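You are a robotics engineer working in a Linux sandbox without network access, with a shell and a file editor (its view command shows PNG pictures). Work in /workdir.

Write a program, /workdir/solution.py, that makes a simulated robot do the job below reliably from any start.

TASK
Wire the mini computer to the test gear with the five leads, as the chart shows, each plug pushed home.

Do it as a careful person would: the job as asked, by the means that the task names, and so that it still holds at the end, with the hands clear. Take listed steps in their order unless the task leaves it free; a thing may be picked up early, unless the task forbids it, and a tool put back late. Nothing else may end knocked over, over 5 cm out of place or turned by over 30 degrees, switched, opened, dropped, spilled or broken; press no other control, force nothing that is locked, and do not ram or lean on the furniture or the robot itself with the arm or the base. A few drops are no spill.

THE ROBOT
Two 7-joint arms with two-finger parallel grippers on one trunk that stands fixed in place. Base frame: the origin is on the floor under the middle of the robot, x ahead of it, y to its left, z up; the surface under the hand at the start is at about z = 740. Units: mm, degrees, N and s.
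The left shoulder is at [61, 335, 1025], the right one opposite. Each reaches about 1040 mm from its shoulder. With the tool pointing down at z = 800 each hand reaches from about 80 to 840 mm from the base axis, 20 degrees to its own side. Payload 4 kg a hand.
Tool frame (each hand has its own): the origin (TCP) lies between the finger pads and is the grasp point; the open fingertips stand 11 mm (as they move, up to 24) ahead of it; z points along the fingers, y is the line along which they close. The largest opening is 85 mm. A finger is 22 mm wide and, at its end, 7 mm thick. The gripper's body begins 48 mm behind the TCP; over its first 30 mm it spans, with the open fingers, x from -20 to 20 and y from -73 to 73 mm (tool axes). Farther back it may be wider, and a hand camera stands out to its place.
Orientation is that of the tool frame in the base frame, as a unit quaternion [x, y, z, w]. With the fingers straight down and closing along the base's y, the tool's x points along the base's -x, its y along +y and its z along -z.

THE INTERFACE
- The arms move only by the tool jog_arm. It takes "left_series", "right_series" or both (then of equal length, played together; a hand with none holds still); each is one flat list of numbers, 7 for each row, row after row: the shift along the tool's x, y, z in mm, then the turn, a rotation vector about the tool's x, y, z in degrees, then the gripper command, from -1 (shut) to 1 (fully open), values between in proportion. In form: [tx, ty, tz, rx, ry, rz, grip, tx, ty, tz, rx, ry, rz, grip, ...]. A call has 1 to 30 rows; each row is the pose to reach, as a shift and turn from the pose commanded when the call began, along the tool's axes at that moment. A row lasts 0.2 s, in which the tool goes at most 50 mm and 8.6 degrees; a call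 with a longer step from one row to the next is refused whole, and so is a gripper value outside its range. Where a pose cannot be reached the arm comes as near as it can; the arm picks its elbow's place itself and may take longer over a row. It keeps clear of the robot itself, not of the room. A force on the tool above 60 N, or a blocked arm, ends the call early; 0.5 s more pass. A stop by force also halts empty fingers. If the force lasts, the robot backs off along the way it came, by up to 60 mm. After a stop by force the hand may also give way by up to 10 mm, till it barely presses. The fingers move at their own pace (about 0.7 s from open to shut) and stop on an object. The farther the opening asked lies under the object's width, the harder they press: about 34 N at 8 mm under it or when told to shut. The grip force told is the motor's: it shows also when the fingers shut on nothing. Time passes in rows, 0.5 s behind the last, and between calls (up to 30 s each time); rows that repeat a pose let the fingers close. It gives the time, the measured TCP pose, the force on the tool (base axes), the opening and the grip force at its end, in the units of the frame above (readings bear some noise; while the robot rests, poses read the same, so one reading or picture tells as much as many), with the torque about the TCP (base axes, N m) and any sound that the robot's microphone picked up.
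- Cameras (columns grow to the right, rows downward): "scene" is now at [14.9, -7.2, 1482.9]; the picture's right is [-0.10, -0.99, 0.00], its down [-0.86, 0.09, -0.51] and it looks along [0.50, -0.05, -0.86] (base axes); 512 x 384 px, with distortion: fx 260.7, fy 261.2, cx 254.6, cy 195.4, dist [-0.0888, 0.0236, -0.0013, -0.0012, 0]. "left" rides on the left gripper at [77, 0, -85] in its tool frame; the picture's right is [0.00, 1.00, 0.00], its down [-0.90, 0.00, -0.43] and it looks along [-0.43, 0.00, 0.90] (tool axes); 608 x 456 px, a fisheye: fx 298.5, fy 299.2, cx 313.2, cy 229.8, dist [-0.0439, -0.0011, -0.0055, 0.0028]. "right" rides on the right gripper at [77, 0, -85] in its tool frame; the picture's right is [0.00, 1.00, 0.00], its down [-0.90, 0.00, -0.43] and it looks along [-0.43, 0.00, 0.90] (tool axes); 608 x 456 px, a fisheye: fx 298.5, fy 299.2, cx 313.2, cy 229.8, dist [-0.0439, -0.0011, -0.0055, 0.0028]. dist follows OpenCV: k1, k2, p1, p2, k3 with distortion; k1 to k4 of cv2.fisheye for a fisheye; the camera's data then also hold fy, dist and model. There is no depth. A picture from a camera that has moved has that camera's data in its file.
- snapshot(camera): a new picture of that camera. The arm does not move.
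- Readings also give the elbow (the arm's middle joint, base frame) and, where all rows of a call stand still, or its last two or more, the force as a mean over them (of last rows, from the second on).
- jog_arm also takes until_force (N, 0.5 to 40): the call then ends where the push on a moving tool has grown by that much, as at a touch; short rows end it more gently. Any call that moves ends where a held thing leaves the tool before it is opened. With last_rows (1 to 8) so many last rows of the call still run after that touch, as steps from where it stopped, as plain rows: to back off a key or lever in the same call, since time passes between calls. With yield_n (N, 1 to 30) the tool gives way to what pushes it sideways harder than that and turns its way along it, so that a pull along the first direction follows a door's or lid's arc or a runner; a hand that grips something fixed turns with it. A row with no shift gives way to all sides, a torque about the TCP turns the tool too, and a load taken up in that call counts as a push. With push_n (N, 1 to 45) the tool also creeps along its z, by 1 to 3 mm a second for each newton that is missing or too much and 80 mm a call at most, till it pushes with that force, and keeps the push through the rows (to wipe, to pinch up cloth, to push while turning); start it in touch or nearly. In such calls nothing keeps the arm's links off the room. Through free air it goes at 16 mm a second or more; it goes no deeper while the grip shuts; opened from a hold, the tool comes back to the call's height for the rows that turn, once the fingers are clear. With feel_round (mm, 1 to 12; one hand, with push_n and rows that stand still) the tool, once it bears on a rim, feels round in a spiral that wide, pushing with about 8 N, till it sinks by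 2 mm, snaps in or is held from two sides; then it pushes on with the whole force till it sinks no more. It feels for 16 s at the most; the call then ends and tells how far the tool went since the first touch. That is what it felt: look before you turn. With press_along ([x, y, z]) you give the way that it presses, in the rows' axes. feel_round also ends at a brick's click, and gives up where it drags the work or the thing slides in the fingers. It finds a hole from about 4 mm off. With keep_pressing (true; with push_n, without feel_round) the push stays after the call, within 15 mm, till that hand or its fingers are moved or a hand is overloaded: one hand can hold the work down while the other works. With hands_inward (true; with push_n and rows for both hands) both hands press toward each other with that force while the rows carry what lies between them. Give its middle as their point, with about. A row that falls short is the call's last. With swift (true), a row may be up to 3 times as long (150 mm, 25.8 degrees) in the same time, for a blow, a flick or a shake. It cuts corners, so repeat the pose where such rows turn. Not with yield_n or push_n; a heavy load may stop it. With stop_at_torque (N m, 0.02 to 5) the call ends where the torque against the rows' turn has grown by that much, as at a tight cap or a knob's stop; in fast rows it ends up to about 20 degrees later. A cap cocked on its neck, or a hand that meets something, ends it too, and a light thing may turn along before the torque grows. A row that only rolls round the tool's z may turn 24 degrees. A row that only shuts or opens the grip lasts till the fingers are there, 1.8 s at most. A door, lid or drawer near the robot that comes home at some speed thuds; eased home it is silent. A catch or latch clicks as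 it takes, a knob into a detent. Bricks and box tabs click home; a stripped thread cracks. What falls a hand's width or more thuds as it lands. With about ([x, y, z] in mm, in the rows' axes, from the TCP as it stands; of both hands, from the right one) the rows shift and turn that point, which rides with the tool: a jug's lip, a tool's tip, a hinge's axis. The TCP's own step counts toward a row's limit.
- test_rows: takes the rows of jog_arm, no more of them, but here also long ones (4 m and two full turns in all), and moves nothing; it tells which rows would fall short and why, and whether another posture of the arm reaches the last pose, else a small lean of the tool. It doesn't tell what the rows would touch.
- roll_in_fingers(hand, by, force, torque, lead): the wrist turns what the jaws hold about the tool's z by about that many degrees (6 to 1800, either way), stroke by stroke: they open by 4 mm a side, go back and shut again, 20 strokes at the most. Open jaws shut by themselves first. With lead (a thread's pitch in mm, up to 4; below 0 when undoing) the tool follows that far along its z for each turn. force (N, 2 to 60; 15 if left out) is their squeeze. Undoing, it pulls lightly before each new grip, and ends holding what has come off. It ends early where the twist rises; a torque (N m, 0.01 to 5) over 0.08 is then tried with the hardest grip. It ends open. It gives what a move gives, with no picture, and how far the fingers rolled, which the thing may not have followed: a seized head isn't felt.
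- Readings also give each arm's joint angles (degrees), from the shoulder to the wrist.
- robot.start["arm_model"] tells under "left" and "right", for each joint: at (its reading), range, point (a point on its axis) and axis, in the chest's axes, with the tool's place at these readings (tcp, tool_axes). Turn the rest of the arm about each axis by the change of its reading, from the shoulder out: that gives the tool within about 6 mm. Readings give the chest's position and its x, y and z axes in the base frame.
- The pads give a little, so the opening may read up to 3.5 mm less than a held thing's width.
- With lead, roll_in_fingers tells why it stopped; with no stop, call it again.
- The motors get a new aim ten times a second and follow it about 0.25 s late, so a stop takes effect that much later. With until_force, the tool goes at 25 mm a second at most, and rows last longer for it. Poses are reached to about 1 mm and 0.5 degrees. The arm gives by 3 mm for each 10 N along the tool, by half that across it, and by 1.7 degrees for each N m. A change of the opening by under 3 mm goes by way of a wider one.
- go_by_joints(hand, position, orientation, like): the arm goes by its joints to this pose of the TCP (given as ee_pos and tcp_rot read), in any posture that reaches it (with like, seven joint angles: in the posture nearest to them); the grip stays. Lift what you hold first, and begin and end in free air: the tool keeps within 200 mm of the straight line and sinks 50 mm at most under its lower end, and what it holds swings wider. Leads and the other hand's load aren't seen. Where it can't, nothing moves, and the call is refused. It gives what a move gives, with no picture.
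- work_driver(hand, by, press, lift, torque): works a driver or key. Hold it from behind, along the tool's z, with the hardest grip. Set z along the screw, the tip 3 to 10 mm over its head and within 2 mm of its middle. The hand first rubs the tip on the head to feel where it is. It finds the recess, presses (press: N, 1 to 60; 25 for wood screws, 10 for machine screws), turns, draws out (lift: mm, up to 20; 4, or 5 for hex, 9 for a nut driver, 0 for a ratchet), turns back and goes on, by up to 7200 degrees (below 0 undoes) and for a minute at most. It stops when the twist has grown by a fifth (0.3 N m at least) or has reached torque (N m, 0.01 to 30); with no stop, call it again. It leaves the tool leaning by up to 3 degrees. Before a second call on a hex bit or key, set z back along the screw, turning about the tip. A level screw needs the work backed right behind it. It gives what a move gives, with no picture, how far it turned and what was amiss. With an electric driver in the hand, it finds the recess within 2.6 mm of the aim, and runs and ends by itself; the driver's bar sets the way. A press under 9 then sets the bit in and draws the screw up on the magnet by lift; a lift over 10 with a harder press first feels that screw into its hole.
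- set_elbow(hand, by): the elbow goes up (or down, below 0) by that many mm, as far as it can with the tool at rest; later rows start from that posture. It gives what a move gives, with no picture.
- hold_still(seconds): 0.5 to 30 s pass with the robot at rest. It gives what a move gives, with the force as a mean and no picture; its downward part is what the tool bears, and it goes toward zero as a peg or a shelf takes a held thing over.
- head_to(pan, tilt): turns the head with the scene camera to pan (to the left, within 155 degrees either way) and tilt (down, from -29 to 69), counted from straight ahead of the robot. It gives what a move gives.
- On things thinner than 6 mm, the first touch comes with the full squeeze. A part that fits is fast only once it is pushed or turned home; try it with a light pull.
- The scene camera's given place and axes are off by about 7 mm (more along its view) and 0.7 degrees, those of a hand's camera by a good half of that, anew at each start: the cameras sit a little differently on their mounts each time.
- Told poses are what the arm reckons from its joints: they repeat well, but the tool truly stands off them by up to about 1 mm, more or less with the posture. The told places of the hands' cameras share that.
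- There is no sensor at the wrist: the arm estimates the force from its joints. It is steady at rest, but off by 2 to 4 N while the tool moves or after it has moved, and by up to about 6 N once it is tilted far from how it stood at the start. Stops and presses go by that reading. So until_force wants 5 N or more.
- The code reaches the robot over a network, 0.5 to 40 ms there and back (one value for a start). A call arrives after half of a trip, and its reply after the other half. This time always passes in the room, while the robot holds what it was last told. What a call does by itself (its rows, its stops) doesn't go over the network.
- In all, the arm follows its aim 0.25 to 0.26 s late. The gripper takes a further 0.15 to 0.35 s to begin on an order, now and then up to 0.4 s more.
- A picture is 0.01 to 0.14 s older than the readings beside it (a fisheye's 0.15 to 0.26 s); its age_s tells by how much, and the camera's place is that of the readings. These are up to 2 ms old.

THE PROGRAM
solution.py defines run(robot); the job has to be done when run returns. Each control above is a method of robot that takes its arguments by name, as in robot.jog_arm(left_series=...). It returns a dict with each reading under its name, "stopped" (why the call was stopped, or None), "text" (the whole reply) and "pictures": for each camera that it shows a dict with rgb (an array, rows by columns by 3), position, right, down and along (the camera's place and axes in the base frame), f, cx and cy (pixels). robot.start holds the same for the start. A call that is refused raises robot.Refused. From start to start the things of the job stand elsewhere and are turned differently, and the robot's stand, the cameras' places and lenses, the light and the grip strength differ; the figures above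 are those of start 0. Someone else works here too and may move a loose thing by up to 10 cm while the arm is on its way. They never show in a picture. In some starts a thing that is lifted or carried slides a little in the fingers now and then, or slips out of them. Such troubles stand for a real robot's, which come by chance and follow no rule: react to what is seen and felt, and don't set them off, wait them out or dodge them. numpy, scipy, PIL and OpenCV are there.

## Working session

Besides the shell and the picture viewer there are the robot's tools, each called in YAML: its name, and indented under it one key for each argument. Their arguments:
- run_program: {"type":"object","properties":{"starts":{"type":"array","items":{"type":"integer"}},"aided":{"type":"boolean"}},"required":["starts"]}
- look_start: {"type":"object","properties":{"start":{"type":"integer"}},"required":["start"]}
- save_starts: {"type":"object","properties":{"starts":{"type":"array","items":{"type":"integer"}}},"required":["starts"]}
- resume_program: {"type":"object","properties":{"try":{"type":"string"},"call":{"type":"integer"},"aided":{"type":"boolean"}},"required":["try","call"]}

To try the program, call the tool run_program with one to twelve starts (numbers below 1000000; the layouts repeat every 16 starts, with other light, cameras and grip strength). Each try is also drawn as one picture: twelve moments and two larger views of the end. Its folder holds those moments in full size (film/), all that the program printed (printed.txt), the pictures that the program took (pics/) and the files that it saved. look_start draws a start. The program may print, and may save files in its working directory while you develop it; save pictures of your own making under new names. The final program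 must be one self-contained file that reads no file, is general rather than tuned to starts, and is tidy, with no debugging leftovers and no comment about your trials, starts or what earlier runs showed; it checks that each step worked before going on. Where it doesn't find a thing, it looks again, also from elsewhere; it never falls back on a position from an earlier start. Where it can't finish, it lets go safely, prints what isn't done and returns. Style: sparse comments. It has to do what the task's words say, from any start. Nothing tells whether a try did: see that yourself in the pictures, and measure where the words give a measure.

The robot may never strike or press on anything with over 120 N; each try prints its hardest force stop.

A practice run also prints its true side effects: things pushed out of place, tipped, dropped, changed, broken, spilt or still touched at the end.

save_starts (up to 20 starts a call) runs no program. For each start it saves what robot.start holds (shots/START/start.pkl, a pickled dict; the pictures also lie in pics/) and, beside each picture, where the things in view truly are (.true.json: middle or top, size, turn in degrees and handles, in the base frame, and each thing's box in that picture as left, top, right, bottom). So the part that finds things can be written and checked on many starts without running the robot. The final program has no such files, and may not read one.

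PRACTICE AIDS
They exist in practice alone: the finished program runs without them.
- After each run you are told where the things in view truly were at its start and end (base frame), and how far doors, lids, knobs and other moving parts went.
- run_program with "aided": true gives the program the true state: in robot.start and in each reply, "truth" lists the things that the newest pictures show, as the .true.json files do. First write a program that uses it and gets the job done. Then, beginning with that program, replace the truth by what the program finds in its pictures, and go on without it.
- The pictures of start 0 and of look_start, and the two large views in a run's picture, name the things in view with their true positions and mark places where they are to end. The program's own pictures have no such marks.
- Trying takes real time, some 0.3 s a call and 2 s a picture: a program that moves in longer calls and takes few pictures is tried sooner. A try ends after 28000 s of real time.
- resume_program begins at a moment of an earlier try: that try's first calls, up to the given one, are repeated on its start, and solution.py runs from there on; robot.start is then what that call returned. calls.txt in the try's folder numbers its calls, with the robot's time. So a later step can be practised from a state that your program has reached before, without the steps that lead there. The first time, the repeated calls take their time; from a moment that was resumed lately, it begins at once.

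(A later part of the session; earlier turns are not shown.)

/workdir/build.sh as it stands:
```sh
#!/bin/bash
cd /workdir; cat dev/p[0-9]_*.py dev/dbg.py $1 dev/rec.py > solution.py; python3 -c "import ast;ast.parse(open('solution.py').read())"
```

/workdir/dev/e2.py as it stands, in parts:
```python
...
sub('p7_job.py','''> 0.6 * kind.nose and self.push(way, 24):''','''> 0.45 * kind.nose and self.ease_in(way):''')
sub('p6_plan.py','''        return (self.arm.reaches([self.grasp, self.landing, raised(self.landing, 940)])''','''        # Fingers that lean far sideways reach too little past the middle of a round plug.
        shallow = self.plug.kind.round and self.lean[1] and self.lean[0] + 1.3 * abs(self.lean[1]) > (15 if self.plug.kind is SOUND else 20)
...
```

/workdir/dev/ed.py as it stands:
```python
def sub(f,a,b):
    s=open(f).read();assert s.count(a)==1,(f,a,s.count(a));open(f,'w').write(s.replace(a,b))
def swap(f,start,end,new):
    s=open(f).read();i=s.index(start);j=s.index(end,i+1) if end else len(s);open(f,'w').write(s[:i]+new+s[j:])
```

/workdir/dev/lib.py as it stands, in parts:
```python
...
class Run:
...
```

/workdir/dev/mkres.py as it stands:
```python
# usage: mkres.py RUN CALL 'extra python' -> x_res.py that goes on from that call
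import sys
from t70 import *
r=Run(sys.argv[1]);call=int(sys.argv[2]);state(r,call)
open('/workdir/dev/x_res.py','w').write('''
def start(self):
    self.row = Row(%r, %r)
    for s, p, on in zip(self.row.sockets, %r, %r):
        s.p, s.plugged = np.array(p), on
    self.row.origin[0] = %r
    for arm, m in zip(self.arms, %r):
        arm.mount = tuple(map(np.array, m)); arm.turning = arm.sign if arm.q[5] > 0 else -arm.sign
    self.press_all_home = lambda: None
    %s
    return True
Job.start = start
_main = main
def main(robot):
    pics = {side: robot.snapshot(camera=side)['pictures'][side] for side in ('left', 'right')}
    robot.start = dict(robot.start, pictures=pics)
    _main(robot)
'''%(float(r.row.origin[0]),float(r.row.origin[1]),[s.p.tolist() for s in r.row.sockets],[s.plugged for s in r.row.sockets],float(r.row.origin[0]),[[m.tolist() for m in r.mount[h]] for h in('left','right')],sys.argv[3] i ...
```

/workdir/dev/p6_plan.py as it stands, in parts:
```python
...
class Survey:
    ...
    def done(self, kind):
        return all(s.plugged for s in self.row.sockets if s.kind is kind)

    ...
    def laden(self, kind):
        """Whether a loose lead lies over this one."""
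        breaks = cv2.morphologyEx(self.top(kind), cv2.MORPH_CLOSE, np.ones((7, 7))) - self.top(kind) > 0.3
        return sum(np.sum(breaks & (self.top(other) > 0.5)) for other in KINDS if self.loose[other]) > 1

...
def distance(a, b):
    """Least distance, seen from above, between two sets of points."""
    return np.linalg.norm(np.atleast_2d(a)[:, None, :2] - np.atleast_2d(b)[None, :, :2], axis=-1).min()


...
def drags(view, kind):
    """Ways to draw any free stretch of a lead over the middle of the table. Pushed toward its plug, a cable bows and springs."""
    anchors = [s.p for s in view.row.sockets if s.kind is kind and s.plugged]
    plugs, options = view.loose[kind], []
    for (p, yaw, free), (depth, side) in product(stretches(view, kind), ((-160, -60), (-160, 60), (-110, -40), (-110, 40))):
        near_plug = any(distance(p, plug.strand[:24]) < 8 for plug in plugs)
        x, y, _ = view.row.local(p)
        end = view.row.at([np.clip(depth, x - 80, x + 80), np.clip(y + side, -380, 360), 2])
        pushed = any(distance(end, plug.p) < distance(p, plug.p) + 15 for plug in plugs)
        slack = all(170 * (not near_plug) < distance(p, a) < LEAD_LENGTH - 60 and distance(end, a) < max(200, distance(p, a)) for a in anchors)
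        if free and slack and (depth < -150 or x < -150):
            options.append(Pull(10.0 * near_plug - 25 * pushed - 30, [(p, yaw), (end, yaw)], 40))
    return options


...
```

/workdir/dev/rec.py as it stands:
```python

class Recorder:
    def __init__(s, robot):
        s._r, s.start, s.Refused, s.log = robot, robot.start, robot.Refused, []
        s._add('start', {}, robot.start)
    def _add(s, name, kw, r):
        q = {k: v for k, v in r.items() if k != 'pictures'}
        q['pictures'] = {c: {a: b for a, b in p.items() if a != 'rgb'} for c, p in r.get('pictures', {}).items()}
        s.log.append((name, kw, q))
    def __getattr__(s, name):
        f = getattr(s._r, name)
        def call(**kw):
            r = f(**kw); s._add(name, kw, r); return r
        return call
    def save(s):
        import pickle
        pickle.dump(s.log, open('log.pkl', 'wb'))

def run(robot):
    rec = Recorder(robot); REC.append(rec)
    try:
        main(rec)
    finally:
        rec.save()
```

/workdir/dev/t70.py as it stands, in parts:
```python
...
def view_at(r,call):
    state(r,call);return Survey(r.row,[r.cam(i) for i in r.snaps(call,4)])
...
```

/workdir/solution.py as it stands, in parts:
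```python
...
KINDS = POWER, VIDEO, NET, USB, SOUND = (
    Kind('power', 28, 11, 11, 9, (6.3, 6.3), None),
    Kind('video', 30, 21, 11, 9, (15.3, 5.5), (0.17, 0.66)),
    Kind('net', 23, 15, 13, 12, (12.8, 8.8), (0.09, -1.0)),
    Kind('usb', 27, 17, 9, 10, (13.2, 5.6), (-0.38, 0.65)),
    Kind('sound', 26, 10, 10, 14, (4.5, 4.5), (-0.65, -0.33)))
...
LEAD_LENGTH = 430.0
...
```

```bash
cd /workdir; grep "PULL\|PLUG\|STUCK\|FAIL\|landed" runs/039_start514/out.txt | cut -c1-120; cd dev; python3 mkres.py 037_start532 227 "self.pulls[SOUND] = 4; self.swings[NET] = 1; self.ROUNDS = 30"; cd ..; ./build.sh dev/x_res.py
```

```text
[10] PLUG test speaker INPUT right [ 270. -152.  745.] 80
[22] PULL sound right  10.18 55.0 [ 336. -250.] [ 352. -277.] [(([ 247., -387.]), -134)]
[41] PLUG test speaker INPUT right [ 235. -238.  745.] 158
[73] PLUG computer USB right [ 252. -103.  744.] 68
[102] PLUG backup drive USB right [307. -58. 744.] 89
[114] PLUG backup drive USB right [307. -58. 745.] 89
[126] PULL usb right  35.2 19.0 [306. -91.] [ 288. -110.] [(([ 309., -135.]), -51)]
[145] PLUG backup drive USB right [ 320. -127.  744.] -16
```

resume_program:
  try: "037_start532"
  call: 227

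```text
start 532: the program ran to its end; ended at 1055 s after 407 calls; force stops 0; side effects: none; picture: runs/040_start532/film.png
truly, at the start (base frame, mm): black power lead middle [443.0, 109.0, 744.0]; black power plug middle [423.0, 220.0, 745.0], turned 24.0 degrees; black power plug middle [463.0, 238.0, 745.0], turned 24.0 degrees; purple video lead middle [330.0, -13.0, 742.0]; purple video plug middle [249.0, 86.0, 745.0], turned 29.0 degrees; purple video plug middle [288.0, 108.0, 745.0], turned 29.0 degrees; yellow network lead middle [459.0, -123.0, 751.0]; yellow network plug middle [403.0, -20.0, 746.0], turned 36.0 degrees; yellow network plug middle [439.0, 7.0, 746.0], turned 38.0 degrees; blue data lead middle [366.0, -284.0, 742.0]; blue data plug middle [278.0, -191.0, 744.0], turned 34.0 degrees; blue data plug middle [314.0, -167.0, 744.0], turned 34.0 degrees; green sound lead middle [452.0, -221.0, 746.0]; green sound plug middle [431.0, -110.0, 745.0], turned 27.0 degrees; green sound plug middle [449.0, -88.0, 747.0], turned 25.0 degrees; wiring chart middle [690.0, -105.0, 873.0], turned -90.0 degrees
truly, at the end (base frame, mm): black power lead middle [379.0, 208.0, 756.0]; black power plug middle [469.0, 293.0, 778.0], turned -89.0 degrees; black power plug middle [469.0, 57.0, 778.0], turned -92.0 degrees; purple video lead middle [348.0, 96.0, 760.0]; purple video plug middle [468.0, 175.0, 779.0], turned -90.0 degrees; purple video plug middle [468.0, 18.0, 778.0], turned -90.0 degrees; yellow network lead middle [373.0, -65.0, 764.0]; yellow network plug middle [473.0, -20.0, 778.0], turned -90.0 degrees; yellow network plug middle [473.0, -169.0, 778.0], turned -91.0 degrees; blue data lead middle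 [362.0, -165.0, 759.0]; blue data plug middle [469.0, -58.0, 778.0], turned -90.0 degrees; blue data plug middle [469.0, -295.0, 778.0], turned -90.0 degrees; green sound lead middle [404.0, -235.0, 775.0]; green sound plug middle [472.0, -96.0, 778.0], turned -90.0 degrees; green sound plug middle [472.0, -391.0, 778.0], turned -91.0 degrees; brown mailer left inner wall middle [445.0, -638.0, 741.0], turned to 0.0 degrees (shut 90.0, open 0.0)
truly, parts that move: brown mailer left inner wall turns from 90 (shut) to 0 (open) degrees: 0 at the start, 0 to 0 on the way, 0 at the end
All ten plugs are home.
```

```bash
cd /workdir; grep "PULL\|PLUG\|STUCK\|FAIL\|landed" runs/040_start532/out.txt | cut -c1-120
```

```text
[10] PULL sound left  6.05 45 [318. 121.] [334. 280.] [(([339.,  71.]), -88), (([287.,  94.]), -88)]
[29] PLUG backup drive USB right [ 293. -152.  744.] 108
[60] PLUG computer USB right [ 272. -196.  744.] 84
[87] PLUG test speaker INPUT right [328. 134. 745.] -80
[103] PLUG test speaker INPUT right [362.  68. 745.] -46
[134] PULL usb right SWING 41.6 35 [ 289. -188.] [ 375. -122.] []
[153] PULL sound right  17.66 25.0 [ 383. -309.] [ 342. -385.] [(([ 376., -424.]), -49)]
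[175] PLUG computer SOUND right [ 415. -365.  745.] 55
[202] PLUG computer POWER left [395. 117. 745.] 88
[233] PLUG bench supply MINI left [350. 147. 746.] 67
[263] PULL power left SWING 39.13 35 [289. 212.] [402. 270.] []
[282] PULL power left SWING 38.9 35 [330. 215.] [410. 248.] []
[305] PULL video left  34.26 22.0 [307. 135.] [278. 134.] [(([273., 178.]), 96)]
[324] PLUG computer VIDEO left [333. 168. 745.] 95
[336] PLUG computer VIDEO left [332. 168. 745.] 95
[367] PLUG test screen VIDEO left [280. 130. 746.] 79
```

```bash
cd /workdir/dev; python3 - <<'E'
from ed import sub
sub('p6_plan.py','''        slack = all(170 * (not near_plug) < distance(p, a) < LEAD_LENGTH - 60 and distance(end, a) < max(200, distance(p, a)) for a in anchors)
''','''        slack = all(170 * (not near_plug) < distance(p, a) < LEAD_LENGTH - 60 and distance(end, a) < max(200, distance(p, a))
                    for a in anchors)
''')
E
cat > t71.py <<'E'
from t70 import *
r=Run('037_start514');v=view_at(r,390)
o=drags(v,SOUND);o.sort(key=lambda p:-p.worth)
print(len(o),[ (w,sum(p.worth==w for p in o)) for w in sorted({p.worth for p in o})])
for p in o[:8]:print(p.worth,p.places[0][0][:2].round(),p.places[1][0][:2].round())
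print([v.laden(k) for k in KINDS if v.done(k)])
E
python3 t71.py; cd ..; ./final.sh; cp solution.py dev/final_c.py; ./build.sh; mkdir -p dev/bak41; cp dev/p[0-9]_*.py dev/bak41/
```

```text
41 [(-55.0, 21), (-45.0, 13), (-20.0, 7)]
-20.0 [ 308. -248.] [ 372. -288.]
-20.0 [ 302. -247.] [ 372. -287.]
-20.0 [ 302. -247.] [ 372. -207.]
-20.0 [ 298. -247.] [ 372. -287.]
-20.0 [ 298. -247.] [ 372. -207.]
-20.0 [ 293. -246.] [ 372. -286.]
-20.0 [ 293. -246.] [ 372. -206.]
-45.0 [ 323. -248.] [ 322. -188.]
[np.False_, np.False_, np.False_]
1617 lines; longest 140
```

run_program:
  starts: [530,546,548,564,534,538,533,531,535,537,540,541]

```text
start 530: the program ran to its end; ended at 922 s after 621 calls; force stops 0; side effects: none; picture: runs/041_start530/film.png
truly, at the start (base frame, mm): black power lead middle [414.0, 176.0, 742.0]; black power plug middle [349.0, 287.0, 745.0], turned 21.0 degrees; black power plug middle [390.0, 302.0, 745.0], turned 20.0 degrees; purple video lead middle [237.0, 100.0, 742.0]; purple video plug middle [250.0, 228.0, 745.0], turned -16.0 degrees; purple video plug middle [293.0, 216.0, 745.0], turned -16.0 degrees; yellow network lead middle [443.0, -75.0, 742.0]; yellow network plug middle [400.0, 55.0, 746.0], turned 9.0 degrees; yellow network plug middle [446.0, 48.0, 746.0], turned 14.0 degrees; blue data lead middle [352.0, -193.0, 743.0]; blue data plug middle [261.0, -103.0, 744.0], turned 37.0 degrees; blue data plug middle [296.0, -77.0, 744.0], turned 31.0 degrees; green sound lead middle [428.0, -266.0, 744.0]; green sound plug middle [410.0, -139.0, 745.0], turned -2.0 degrees; green sound plug middle [438.0, -135.0, 746.0], turned 6.0 degrees; wiring chart middle [686.0, -59.0, 873.0], turned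 -90.0 degrees
truly, at the end (base frame, mm): black power lead middle [383.0, 256.0, 765.0]; black power plug middle [469.0, 343.0, 778.0], turned -91.0 degrees; black power plug middle [469.0, 106.0, 778.0], turned -90.0 degrees; purple video lead middle [348.0, 146.0, 761.0]; purple video plug middle [468.0, 225.0, 779.0], turned -90.0 degrees; purple video plug middle [468.0, 68.0, 779.0], turned -90.0 degrees; yellow network lead middle [352.0, -30.0, 760.0]; yellow network plug middle [473.0, 30.0, 778.0], turned -90.0 degrees; yellow network plug middle [473.0, -119.0, 778.0], turned -90.0 degrees; blue data lead middle [412.0, -143.0, 770.0]; blue data plug middle [469.0, -8.0, 778.0], turned -90.0 degrees; blue data plug middle [469.0, -245.0, 779.0], turned -90.0 degrees; green sound lead middle [399.0, -194.0, 765.0]; green sound plug middle [473.0, -342.0, 778.0], turned -90.0 degrees; green sound plug middle [472.0, -46.0, 778.0], turned -90.0 degrees; brown mailer left inner wall middle [445.0, -588.0, 741.0], turned to 0.0 degrees (shut 90.0, open 0.0)
truly, parts that move: brown mailer left inner wall turns from 90 (shut) to 0 (open) degrees: 0 at the start, 0 to 0 on the way, 0 at the end; brown mailer left front ear turns from 90 (shut) to 0 (open) degrees: -0 at the start, -0 to -0 on the way, -0 at the end
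All ten plugs are home.

start 546: the program ran to its end; ended at 994 s after 668 calls; force stops 0; side effects: none; picture: runs/041_start546/film.png
truly, at the start (base frame, mm): black power lead middle [414.0, 176.0, 742.0]; black power plug middle [349.0, 287.0, 745.0], turned 21.0 degrees; black power plug middle [390.0, 301.0, 745.0], turned 20.0 degrees; purple video lead middle [237.0, 100.0, 742.0]; purple video plug middle [250.0, 227.0, 745.0], turned -16.0 degrees; purple video plug middle [293.0, 216.0, 745.0], turned -16.0 degrees; yellow network lead middle [443.0, -75.0, 742.0]; yellow network plug middle [400.0, 55.0, 746.0], turned 9.0 degrees; yellow network plug middle [446.0, 47.0, 746.0], turned 14.0 degrees; blue data lead middle [352.0, -193.0, 743.0]; blue data plug middle [261.0, -103.0, 744.0], turned 37.0 degrees; blue data plug middle [296.0, -78.0, 744.0], turned 31.0 degrees; green sound lead middle [428.0, -266.0, 744.0]; green sound plug middle [410.0, -140.0, 745.0], turned -2.0 degrees; green sound plug middle [438.0, -135.0, 746.0], turned 6.0 degrees; wiring chart middle [686.0, -59.0, 873.0], turned -90.0 degrees
truly, at the end (base frame, mm): black power lead middle [370.0, 216.0, 760.0]; black power plug middle [469.0, 106.0, 778.0], turned 90.0 degrees; black power plug middle [469.0, 343.0, 778.0], turned 90.0 degrees; purple video lead middle [361.0, 175.0, 759.0]; purple video plug middle [468.0, 225.0, 778.0], turned -90.0 degrees; purple video plug middle [468.0, 68.0, 779.0], turned -90.0 degrees; yellow network lead middle [377.0, 6.0, 757.0]; yellow network plug middle [473.0, 30.0, 778.0], turned -90.0 degrees; yellow network plug middle [473.0, -119.0, 778.0], turned -90.0 degrees; blue data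 lead middle [419.0, -173.0, 771.0]; blue data plug middle [469.0, -8.0, 778.0], turned -90.0 degrees; blue data plug middle [469.0, -245.0, 779.0], turned -90.0 degrees; green sound lead middle [375.0, -191.0, 757.0]; green sound plug middle [472.0, -46.0, 778.0], turned -90.0 degrees; green sound plug middle [472.0, -342.0, 778.0], turned -90.0 degrees; brown mailer left inner wall middle [445.0, -588.0, 741.0], turned to 0.0 degrees (shut 90.0, open 0.0)
truly, parts that move: brown mailer left inner wall turns from 90 (shut) to 0 (open) degrees: 0 at the start, 0 to 0 on the way, 0 at the end; brown mailer left front ear turns from 90 (shut) to 0 (open) degrees: -0 at the start, -0 to -0 on the way, -0 at the end
All ten plugs are home.

start 548: the program ran to its end; ended at 1862 s after 1152 calls; force stops 0; side effects: none; picture: runs/041_start548/film.png
truly, at the start (base frame, mm): black power lead middle [443.0, 109.0, 744.0]; black power plug middle [423.0, 220.0, 745.0], turned 24.0 degrees; black power plug middle [463.0, 238.0, 745.0], turned 24.0 degrees; purple video lead middle [330.0, -13.0, 742.0]; purple video plug middle [249.0, 86.0, 745.0], turned 29.0 degrees; purple video plug middle [288.0, 108.0, 745.0], turned 29.0 degrees; yellow network lead middle [459.0, -123.0, 751.0]; yellow network plug middle [403.0, -20.0, 746.0], turned 36.0 degrees; yellow network plug middle [439.0, 7.0, 746.0], turned 38.0 degrees; blue data lead middle [366.0, -284.0, 742.0]; blue data plug middle [278.0, -191.0, 744.0], turned 34.0 degrees; blue data plug middle [314.0, -167.0, 744.0], turned 34.0 degrees; green sound lead middle [452.0, -221.0, 746.0]; green sound plug middle [431.0, -110.0, 745.0], turned 27.0 degrees; green sound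 plug middle [449.0, -88.0, 747.0], turned 25.0 degrees; wiring chart middle [690.0, -105.0, 873.0], turned -90.0 degrees
truly, at the end (base frame, mm): black power lead middle [379.0, 164.0, 764.0]; black power plug middle [469.0, 293.0, 778.0], turned -90.0 degrees; black power plug middle [469.0, 56.0, 778.0], turned -89.0 degrees; purple video lead middle [349.0, 101.0, 761.0]; purple video plug middle [468.0, 175.0, 778.0], turned -90.0 degrees; purple video plug middle [468.0, 18.0, 778.0], turned -90.0 degrees; yellow network lead middle [417.0, -89.0, 777.0]; yellow network plug middle [473.0, -20.0, 778.0], turned -90.0 degrees; yellow network plug middle [473.0, -169.0, 778.0], turned -90.0 degrees; blue data lead middle [393.0, -190.0, 757.0]; blue data plug middle [469.0, -295.0, 778.0], turned -90.0 degrees; blue data plug middle [469.0, -58.0, 778.0], turned -90.0 degrees; green sound lead middle [373.0, -233.0, 762.0]; green sound plug middle [472.0, -96.0, 778.0], turned -90.0 degrees; green sound plug middle [473.0, -392.0, 778.0], turned -90.0 degrees; brown mailer left inner wall middle [445.0, -638.0, 741.0], turned to 0.0 degrees (shut 90.0, open 0.0)
truly, parts that move: brown mailer left inner wall turns from 90 (shut) to 0 (open) degrees: 0 at the start, 0 to 0 on the way, 0 at the end
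All ten plugs are home.

start 564: the program ran to its end; ended at 1549 s after 984 calls; force stops 0; side effects: none; picture: runs/041_start564/film.png
truly, at the start (base frame, mm): black power lead middle [443.0, 109.0, 744.0]; black power plug middle [423.0, 220.0, 745.0], turned 24.0 degrees; black power plug middle [463.0, 238.0, 745.0], turned 24.0 degrees; purple video lead middle [330.0, -13.0, 742.0]; purple video plug middle [249.0, 86.0, 745.0], turned 29.0 degrees; purple video plug middle [288.0, 108.0, 745.0], turned 29.0 degrees; yellow network lead middle [459.0, -123.0, 751.0]; yellow network plug middle [403.0, -20.0, 746.0], turned 36.0 degrees; yellow network plug middle [439.0, 7.0, 746.0], turned 38.0 degrees; blue data lead middle [366.0, -284.0, 742.0]; blue data plug middle [278.0, -191.0, 744.0], turned 34.0 degrees; blue data plug middle [314.0, -167.0, 744.0], turned 34.0 degrees; green sound lead middle [452.0, -221.0, 746.0]; green sound plug middle [431.0, -110.0, 745.0], turned 27.0 degrees; green sound plug middle [449.0, -88.0, 747.0], turned 25.0 degrees; wiring chart middle [690.0, -105.0, 873.0], turned -90.0 degrees
truly, at the end (base frame, mm): black power lead middle [379.0, 199.0, 762.0]; black power plug middle [469.0, 293.0, 778.0], turned -90.0 degrees; black power plug middle [469.0, 56.0, 778.0], turned -90.0 degrees; purple video lead middle [348.0, 95.0, 760.0]; purple video plug middle [468.0, 175.0, 778.0], turned -90.0 degrees; purple video plug middle [468.0, 18.0, 778.0], turned -90.0 degrees; yellow network lead middle [371.0, -83.0, 755.0]; yellow network plug middle [473.0, -20.0, 778.0], turned -90.0 degrees; yellow network plug middle [473.0, -169.0, 778.0], turned -90.0 degrees; blue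 data lead middle [394.0, -151.0, 764.0]; blue data plug middle [469.0, -58.0, 778.0], turned -90.0 degrees; blue data plug middle [469.0, -295.0, 778.0], turned -90.0 degrees; green sound lead middle [373.0, -238.0, 764.0]; green sound plug middle [472.0, -96.0, 778.0], turned -90.0 degrees; green sound plug middle [473.0, -392.0, 778.0], turned -90.0 degrees; brown mailer left inner wall middle [445.0, -638.0, 741.0], turned to 0.0 degrees (shut 90.0, open 0.0)
truly, parts that move: brown mailer left inner wall turns from 90 (shut) to 0 (open) degrees: 0 at the start, 0 to 0 on the way, 0 at the end; brown mailer left front ear turns from 90 (shut) to 0 (open) degrees: -0 at the start, -0 to -0 on the way, -0 at the end
All ten plugs are home.

start 534: the program ran to its end; ended at 1212 s after 753 calls; force stops 0; side effects: none; picture: runs/041_start534/film.png
truly, at the start (base frame, mm): black power lead middle [466.0, 203.0, 742.0]; black power plug middle [456.0, 331.0, 745.0], turned -5.0 degrees; black power plug middle [500.0, 327.0, 745.0], turned -5.0 degrees; purple video lead middle [353.0, 198.0, 742.0]; purple video plug middle [325.0, 323.0, 745.0], turned 2.0 degrees; purple video plug middle [369.0, 325.0, 745.0], turned 2.0 degrees; yellow network lead middle [464.0, -58.0, 759.0]; yellow network plug middle [445.0, 35.0, 746.0], turned 29.0 degrees; yellow network plug middle [483.0, 56.0, 746.0], turned 29.0 degrees; blue data lead middle [379.0, -197.0, 743.0]; blue data plug middle [375.0, -69.0, 744.0], turned -8.0 degrees; blue data plug middle [419.0, -76.0, 745.0], turned -7.0 degrees; green sound lead middle [496.0, -349.0, 742.0]; green sound plug middle [478.0, -220.0, 745.0], turned -2.0 degrees; green sound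 plug middle [522.0, -221.0, 745.0], turned -2.0 degrees; wiring chart middle [739.0, 52.0, 873.0], turned -91.0 degrees
truly, at the end (base frame, mm): black power lead middle [408.0, 221.0, 759.0]; black power plug middle [519.0, 343.0, 778.0], turned -90.0 degrees; black power plug middle [519.0, 106.0, 778.0], turned -90.0 degrees; purple video lead middle [398.0, 146.0, 761.0]; purple video plug middle [518.0, 225.0, 779.0], turned -90.0 degrees; purple video plug middle [518.0, 68.0, 779.0], turned -90.0 degrees; yellow network lead middle [465.0, -24.0, 792.0]; yellow network plug middle [523.0, 30.0, 778.0], turned -90.0 degrees; yellow network plug middle [523.0, -119.0, 778.0], turned -90.0 degrees; blue data lead middle [409.0, -126.0, 759.0]; blue data plug middle [519.0, -8.0, 778.0], turned -90.0 degrees; blue data plug middle [519.0, -245.0, 778.0], turned -90.0 degrees; green sound lead middle [428.0, -203.0, 757.0]; green sound plug middle [522.0, -46.0, 778.0], turned -90.0 degrees; green sound plug middle [522.0, -342.0, 778.0], turned -90.0 degrees; brown mailer left inner wall middle [495.0, -588.0, 741.0], turned to 0.0 degrees (shut 90.0, open 0.0)
truly, parts that move: brown mailer left inner wall turns from 90 (shut) to 0 (open) degrees: 0 at the start, 0 to 0 on the way, 0 at the end
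All ten plugs are home.

start 538: the program ran to its end; ended at 1212 s after 764 calls; force stops 0; side effects: none; picture: runs/041_start538/film.png
truly, at the start (base frame, mm): black power lead middle [375.0, 255.0, 742.0]; black power plug middle [432.0, 370.0, 745.0], turned -36.0 degrees; black power plug middle [467.0, 345.0, 745.0], turned -36.0 degrees; purple video lead middle [331.0, 31.0, 742.0]; purple video plug middle [255.0, 133.0, 745.0], turned 27.0 degrees; purple video plug middle [294.0, 153.0, 745.0], turned 27.0 degrees; yellow network lead middle [441.0, -27.0, 750.0]; yellow network plug middle [430.0, 86.0, 746.0], turned 11.0 degrees; yellow network plug middle [473.0, 95.0, 746.0], turned 11.0 degrees; blue data lead middle [263.0, -252.0, 742.0]; blue data plug middle [296.0, -128.0, 744.0], turned -25.0 degrees; blue data plug middle [336.0, -146.0, 744.0], turned -25.0 degrees; green sound lead middle [449.0, -229.0, 742.0]; green sound plug middle [424.0, -100.0, 745.0], turned 1.0 degrees; green sound plug middle [468.0, -99.0, 745.0], turned 2.0 degrees; wiring chart middle [690.0, -55.0, 873.0], turned -90.0 degrees
truly, at the end (base frame, mm): black power lead middle [363.0, 210.0, 755.0]; black power plug middle [469.0, 343.0, 778.0], turned -90.0 degrees; black power plug middle [469.0, 106.0, 778.0], turned -90.0 degrees; purple video lead middle [348.0, 145.0, 760.0]; purple video plug middle [468.0, 225.0, 778.0], turned -90.0 degrees; purple video plug middle [468.0, 68.0, 779.0], turned -90.0 degrees; yellow network lead middle [378.0, 10.0, 760.0]; yellow network plug middle [473.0, 30.0, 778.0], turned -90.0 degrees; yellow network plug middle [473.0, -119.0, 778.0], turned -90.0 degrees; blue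 data lead middle [358.0, -123.0, 761.0]; blue data plug middle [469.0, -8.0, 778.0], turned -90.0 degrees; blue data plug middle [469.0, -245.0, 778.0], turned -90.0 degrees; green sound lead middle [382.0, -210.0, 761.0]; green sound plug middle [473.0, -46.0, 778.0], turned -90.0 degrees; green sound plug middle [473.0, -342.0, 778.0], turned -90.0 degrees; brown mailer left inner wall middle [445.0, -588.0, 741.0], turned to 0.0 degrees (shut 90.0, open 0.0)
truly, parts that move: brown mailer left inner wall turns from 90 (shut) to 0 (open) degrees: 0 at the start, 0 to 0 on the way, 0 at the end; brown mailer left front ear turns from 90 (shut) to 0 (open) degrees: -0 at the start, -0 to -0 on the way, -0 at the end
All ten plugs are home.

start 533: the program ran to its end; ended at 773 s after 503 calls; force stops 0; side effects: none; picture: runs/041_start533/film.png
truly, at the start (base frame, mm): black power lead middle [423.0, 168.0, 742.0]; black power plug middle [353.0, 276.0, 745.0], turned 23.0 degrees; black power plug middle [393.0, 293.0, 745.0], turned 23.0 degrees; purple video lead middle [273.0, 144.0, 742.0]; purple video plug middle [238.0, 267.0, 745.0], turned 6.0 degrees; purple video plug middle [282.0, 272.0, 745.0], turned 6.0 degrees; yellow network lead middle [326.0, -110.0, 743.0]; yellow network plug middle [340.0, 18.0, 746.0], turned -17.0 degrees; yellow network plug middle [382.0, 9.0, 746.0], turned -18.0 degrees; blue data lead middle [295.0, -174.0, 743.0]; blue data plug middle [240.0, -56.0, 744.0], turned 15.0 degrees; blue data plug middle [273.0, -52.0, 745.0], turned 22.0 degrees; green sound lead middle [389.0, -266.0, 744.0]; green sound plug middle [425.0, -141.0, 745.0], turned 165.0 degrees; green sound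 plug middle [463.0, -166.0, 745.0], turned 139.0 degrees; wiring chart middle [690.0, -73.0, 873.0], turned -90.0 degrees
truly, at the end (base frame, mm): black power lead middle [412.0, 182.0, 827.0]; black power plug middle [469.0, 343.0, 778.0], turned -90.0 degrees; black power plug middle [469.0, 106.0, 778.0], turned -90.0 degrees; purple video lead middle [353.0, 151.0, 767.0]; purple video plug middle [468.0, 225.0, 778.0], turned -90.0 degrees; purple video plug middle [468.0, 68.0, 779.0], turned -90.0 degrees; yellow network lead middle [400.0, -96.0, 760.0]; yellow network plug middle [473.0, 30.0, 778.0], turned -90.0 degrees; yellow network plug middle [473.0, -119.0, 778.0], turned -90.0 degrees; blue data lead middle [383.0, -130.0, 763.0]; blue data plug middle [469.0, -8.0, 778.0], turned -90.0 degrees; blue data plug middle [469.0, -245.0, 778.0], turned -90.0 degrees; green sound lead middle [406.0, -197.0, 763.0]; green sound plug middle [472.0, -46.0, 778.0], turned 90.0 degrees; green sound plug middle [472.0, -342.0, 778.0], turned 90.0 degrees; brown mailer left inner wall middle [445.0, -588.0, 741.0], turned to 0.0 degrees (shut 90.0, open 0.0)
truly, parts that move: brown mailer left inner wall turns from 90 (shut) to 0 (open) degrees: 0 at the start, 0 to 0 on the way, 0 at the end
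All ten plugs are home.

start 531: the program ran to its end; ended at 1083 s after 691 calls; force stops 0; side effects: none; picture: runs/041_start531/film.png
truly, at the start (base frame, mm): black power lead middle [451.0, 282.0, 742.0]; black power plug middle [403.0, 394.0, 745.0], turned 27.0 degrees; black power plug middle [442.0, 414.0, 745.0], turned 27.0 degrees; purple video lead middle [309.0, 133.0, 742.0]; purple video plug middle [250.0, 247.0, 745.0], turned 18.0 degrees; purple video plug middle [291.0, 261.0, 745.0], turned 18.0 degrees; yellow network lead middle [448.0, -82.0, 742.0]; yellow network plug middle [396.0, 30.0, 746.0], turned 29.0 degrees; yellow network plug middle [434.0, 51.0, 746.0], turned 29.0 degrees; blue data lead middle [270.0, -202.0, 742.0]; blue data plug middle [272.0, -74.0, 744.0], turned -11.0 degrees; blue data plug middle [315.0, -82.0, 744.0], turned -11.0 degrees; green sound lead middle [324.0, -271.0, 742.0]; green sound plug middle [370.0, -149.0, 745.0], turned -30.0 degrees; green sound plug middle [408.0, -171.0, 745.0], turned -30.0 degrees; wiring chart middle [692.0, -73.0, 873.0], turned -89.0 degrees
truly, at the end (base frame, mm): black power lead middle [421.0, 193.0, 760.0]; black power plug middle [469.0, 343.0, 778.0], turned -90.0 degrees; black power plug middle [469.0, 106.0, 778.0], turned -91.0 degrees; purple video lead middle [417.0, 146.0, 758.0]; purple video plug middle [468.0, 225.0, 778.0], turned -90.0 degrees; purple video plug middle [468.0, 68.0, 778.0], turned -90.0 degrees; yellow network lead middle [365.0, -78.0, 756.0]; yellow network plug middle [473.0, 30.0, 778.0], turned -90.0 degrees; yellow network plug middle [473.0, -119.0, 778.0], turned -90.0 degrees; blue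 data lead middle [419.0, -130.0, 759.0]; blue data plug middle [469.0, -245.0, 779.0], turned -90.0 degrees; blue data plug middle [469.0, -8.0, 778.0], turned -90.0 degrees; green sound lead middle [399.0, -217.0, 762.0]; green sound plug middle [472.0, -46.0, 778.0], turned -91.0 degrees; green sound plug middle [473.0, -342.0, 778.0], turned -90.0 degrees; brown mailer left inner wall middle [445.0, -588.0, 741.0], turned to 0.0 degrees (shut 90.0, open 0.0)
truly, parts that move: brown mailer left inner wall turns from 90 (shut) to 0 (open) degrees: 0 at the start, 0 to 0 on the way, 0 at the end
All ten plugs are home.

start 535: the program ran to its end; ended at 689 s after 470 calls; force stops 0; side effects: none; picture: runs/041_start535/film.png
truly, at the start (base frame, mm): black power lead middle [378.0, 271.0, 742.0]; black power plug middle [417.0, 395.0, 745.0], turned -33.0 degrees; black power plug middle [454.0, 371.0, 745.0], turned -33.0 degrees; purple video lead middle [275.0, 123.0, 742.0]; purple video plug middle [266.0, 251.0, 745.0], turned -6.0 degrees; purple video plug middle [310.0, 247.0, 745.0], turned -6.0 degrees; yellow network lead middle [424.0, -59.0, 742.0]; yellow network plug middle [363.0, 56.0, 746.0], turned 18.0 degrees; yellow network plug middle [405.0, 70.0, 746.0], turned 18.0 degrees; blue data lead middle [274.0, -247.0, 742.0]; blue data plug middle [246.0, -122.0, 744.0], turned 3.0 degrees; blue data plug middle [290.0, -120.0, 744.0], turned 3.0 degrees; green sound lead middle [438.0, -293.0, 742.0]; green sound plug middle [376.0, -180.0, 745.0], turned 23.0 degrees; green sound plug middle [416.0, -162.0, 745.0], turned 23.0 degrees; wiring chart middle [690.0, -55.0, 873.0], turned -90.0 degrees
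truly, at the end (base frame, mm): black power lead middle [359.0, 221.0, 760.0]; black power plug middle [469.0, 343.0, 778.0], turned -90.0 degrees; black power plug middle [469.0, 106.0, 778.0], turned -90.0 degrees; purple video lead middle [348.0, 147.0, 758.0]; purple video plug middle [468.0, 225.0, 778.0], turned -90.0 degrees; purple video plug middle [468.0, 68.0, 778.0], turned -90.0 degrees; yellow network lead middle [370.0, -78.0, 757.0]; yellow network plug middle [473.0, 30.0, 778.0], turned -90.0 degrees; yellow network plug middle [473.0, -119.0, 778.0], turned -90.0 degrees; blue data lead middle [359.0, -127.0, 760.0]; blue data plug middle [469.0, -8.0, 778.0], turned -90.0 degrees; blue data plug middle [469.0, -245.0, 778.0], turned -90.0 degrees; green sound lead middle [374.0, -191.0, 759.0]; green sound plug middle [472.0, -46.0, 778.0], turned -90.0 degrees; green sound plug middle [473.0, -342.0, 778.0], turned -90.0 degrees; brown mailer left inner wall middle [445.0, -588.0, 741.0], turned to 0.0 degrees (shut 90.0, open 0.0)
truly, parts that move: brown mailer left inner wall turns from 90 (shut) to 0 (open) degrees: 0 at the start, 0 to 0 on the way, 0 at the end
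All ten plugs are home.

start 537: the program ran to its end; ended at 732 s after 517 calls; force stops 0; side effects: none; picture: runs/041_start537/film.png
truly, at the start (base frame, mm): black power lead middle [381.0, 260.0, 742.0]; black power plug middle [322.0, 374.0, 745.0], turned 18.0 degrees; black power plug middle [363.0, 387.0, 745.0], turned 18.0 degrees; purple video lead middle [278.0, 97.0, 742.0]; purple video plug middle [251.0, 223.0, 745.0], turned 2.0 degrees; purple video plug middle [295.0, 224.0, 745.0], turned 2.0 degrees; yellow network lead middle [382.0, -30.0, 742.0]; yellow network plug middle [422.0, 94.0, 746.0], turned -28.0 degrees; yellow network plug middle [461.0, 73.0, 746.0], turned -28.0 degrees; blue data lead middle [226.0, -176.0, 742.0]; blue data plug middle [259.0, -52.0, 744.0], turned -25.0 degrees; blue data plug middle [299.0, -71.0, 744.0], turned -25.0 degrees; green sound lead middle [310.0, -304.0, 742.0]; green sound plug middle [328.0, -174.0, 745.0], turned -18.0 degrees; green sound plug middle [370.0, -188.0, 745.0], turned -18.0 degrees; wiring chart middle [690.0, -54.0, 873.0], turned -91.0 degrees
truly, at the end (base frame, mm): black power lead middle [358.0, 224.0, 760.0]; black power plug middle [469.0, 343.0, 778.0], turned -90.0 degrees; black power plug middle [469.0, 106.0, 778.0], turned -90.0 degrees; purple video lead middle [348.0, 145.0, 758.0]; purple video plug middle [468.0, 225.0, 778.0], turned -90.0 degrees; purple video plug middle [468.0, 68.0, 778.0], turned -90.0 degrees; yellow network lead middle [374.0, -17.0, 764.0]; yellow network plug middle [473.0, 30.0, 778.0], turned -90.0 degrees; yellow network plug middle [473.0, -119.0, 778.0], turned -90.0 degrees; blue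 data lead middle [359.0, -127.0, 760.0]; blue data plug middle [469.0, -8.0, 778.0], turned -90.0 degrees; blue data plug middle [469.0, -245.0, 778.0], turned -90.0 degrees; green sound lead middle [372.0, -195.0, 759.0]; green sound plug middle [472.0, -46.0, 778.0], turned -90.0 degrees; green sound plug middle [473.0, -342.0, 778.0], turned -90.0 degrees; brown mailer left inner wall middle [445.0, -588.0, 741.0], turned to 0.0 degrees (shut 90.0, open 0.0)
truly, parts that move: brown mailer left inner wall turns from 90 (shut) to 0 (open) degrees: 0 at the start, 0 to 0 on the way, 0 at the end
All ten plugs are home.

start 540: the program ran to its end; ended at 750 s after 514 calls; force stops 0; side effects: none; picture: runs/041_start540/film.png
truly, at the start (base frame, mm): black power lead middle [438.0, 248.0, 742.0]; black power plug middle [380.0, 355.0, 745.0], turned 30.0 degrees; black power plug middle [419.0, 377.0, 745.0], turned 30.0 degrees; purple video lead middle [336.0, 149.0, 742.0]; purple video plug middle [321.0, 276.0, 745.0], turned -3.0 degrees; purple video plug middle [365.0, 274.0, 745.0], turned -3.0 degrees; yellow network lead middle [404.0, -61.0, 742.0]; yellow network plug middle [409.0, 69.0, 746.0], turned -12.0 degrees; yellow network plug middle [452.0, 60.0, 746.0], turned -12.0 degrees; blue data lead middle [294.0, -177.0, 742.0]; blue data plug middle [258.0, -54.0, 744.0], turned 7.0 degrees; blue data plug middle [301.0, -49.0, 744.0], turned 7.0 degrees; green sound lead middle [348.0, -336.0, 742.0]; green sound plug middle [335.0, -206.0, 745.0], turned -4.0 degrees; green sound plug middle [379.0, -209.0, 745.0], turned -4.0 degrees; wiring chart middle [690.0, -55.0, 873.0], turned -90.0 degrees
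truly, at the end (base frame, mm): black power lead middle [358.0, 231.0, 759.0]; black power plug middle [469.0, 343.0, 778.0], turned -90.0 degrees; black power plug middle [469.0, 106.0, 778.0], turned -90.0 degrees; purple video lead middle [348.0, 148.0, 757.0]; purple video plug middle [468.0, 225.0, 778.0], turned -90.0 degrees; purple video plug middle [468.0, 68.0, 778.0], turned -90.0 degrees; yellow network lead middle [369.0, -7.0, 760.0]; yellow network plug middle [473.0, 30.0, 778.0], turned -90.0 degrees; yellow network plug middle [473.0, -119.0, 778.0], turned -90.0 degrees; blue data lead middle [359.0, -127.0, 760.0]; blue data plug middle [469.0, -8.0, 778.0], turned -90.0 degrees; blue data plug middle [469.0, -245.0, 778.0], turned -90.0 degrees; green sound lead middle [373.0, -193.0, 760.0]; green sound plug middle [473.0, -46.0, 778.0], turned -90.0 degrees; green sound plug middle [473.0, -342.0, 778.0], turned -90.0 degrees; brown mailer left inner wall middle [445.0, -588.0, 741.0], turned to 0.0 degrees (shut 90.0, open 0.0)
truly, parts that move: brown mailer left inner wall turns from 90 (shut) to 0 (open) degrees: 0 at the start, 0 to 0 on the way, 0 at the end
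All ten plugs are home.

start 541: the program ran to its end; ended at 778 s after 523 calls; force stops 0; side effects: none; picture: runs/041_start541/film.png
truly, at the start (base frame, mm): black power lead middle [315.0, 229.0, 742.0]; black power plug middle [295.0, 357.0, 745.0], turned -31.0 degrees; black power plug middle [333.0, 334.0, 745.0], turned -31.0 degrees; purple video lead middle [242.0, 92.0, 742.0]; purple video plug middle [252.0, 220.0, 745.0], turned -14.0 degrees; purple video plug middle [295.0, 209.0, 745.0], turned -14.0 degrees; yellow network lead middle [405.0, -40.0, 742.0]; yellow network plug middle [408.0, 87.0, 746.0], turned -5.0 degrees; yellow network plug middle [452.0, 84.0, 746.0], turned -5.0 degrees; blue data lead middle [284.0, -235.0, 742.0]; blue data plug middle [251.0, -111.0, 744.0], turned 5.0 degrees; blue data plug middle [295.0, -108.0, 744.0], turned 5.0 degrees; green sound lead middle [412.0, -219.0, 742.0]; green sound plug middle [433.0, -90.0, 745.0], turned -19.0 degrees; green sound plug middle [475.0, -104.0, 745.0], turned -19.0 degrees; wiring chart middle [690.0, -55.0, 873.0], turned -90.0 degrees
truly, at the end (base frame, mm): black power lead middle [363.0, 211.0, 760.0]; black power plug middle [469.0, 343.0, 778.0], turned -90.0 degrees; black power plug middle [469.0, 106.0, 778.0], turned -90.0 degrees; purple video lead middle [350.0, 135.0, 758.0]; purple video plug middle [468.0, 225.0, 778.0], turned -90.0 degrees; purple video plug middle [468.0, 68.0, 779.0], turned -90.0 degrees; yellow network lead middle [367.0, -5.0, 755.0]; yellow network plug middle [473.0, 30.0, 778.0], turned -90.0 degrees; yellow network plug middle [473.0, -119.0, 778.0], turned -90.0 degrees; blue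 data lead middle [359.0, -127.0, 760.0]; blue data plug middle [469.0, -8.0, 778.0], turned -90.0 degrees; blue data plug middle [469.0, -245.0, 778.0], turned -90.0 degrees; green sound lead middle [372.0, -195.0, 759.0]; green sound plug middle [472.0, -46.0, 778.0], turned -90.0 degrees; green sound plug middle [473.0, -342.0, 778.0], turned -90.0 degrees; brown mailer left inner wall middle [445.0, -588.0, 741.0], turned to 0.0 degrees (shut 90.0, open 0.0)
truly, parts that move: brown mailer left inner wall turns from 90 (shut) to 0 (open) degrees: 0 at the start, 0 to 0 on the way, 0 at the end
All ten plugs are home.
```

```bash
cd /workdir; grep -c "CAME FREE\|WEDGED" runs/041_*/out.txt | grep -v ":0"; ./final.sh; grep -n "#" solution.py | cut -c1-170; grep -n "open(\|pickle\|print(\|import \|sleep\|truth" solution.py | cut -c1-160; python3 -m pyflakes solution.py 2>&1 | head
```

```text
runs/041_start548/out.txt:2
1617 lines; longest 140
13:# Nominal place and axes of a hand camera in the tool frame.
224:        # The picture's pose is steadier than the tool's reading, so the latter is tied to it.
238:# Straight stretches of the open gripper's outline on one side, as a hand camera sees it (tool frame).
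321:# hue: log(red / green) and log(blue / green) of the sheath, with the table's colour taken as neutral.
532:# The gear stands in a row. Row frame: origin under the middle of the computer's face, x into it, y to the left.
533:# Boxes as (y from, y to, height): supply, screen, computer, switch, drive, speaker.
642:            # The faces are in line, so all the pictures together tell best how far off they are.
798:            # A cable sags from its socket to the table, so two views have to agree on where it is.
839:        # A stretch of its own lead that hangs along over the plug shows only ahead of the nose.
888:                # The shadows under other leads look black too.
1083:    # The half that is pushed may curl up in front of the next socket.
1234:                # Carrying both ends over the same loop winds the lead round it, and the network lead is too stiff to twist.
1402:            # Coming down along the face combs a cable out of the way.
2:from itertools import combinations, permutations, product
4:import cv2
5:import numpy as np
6:from scipy import ndimage
7:from scipy.optimize import least_squares
8:from scipy.spatial.transform import Rotation
1613:        print('Stopped, as a move was refused:', refusal)
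1616:    print('Not done, no plug in: ' + ', '.join(missing) if missing else 'All ten plugs are home.')
python3.13: No module named pyflakes
```

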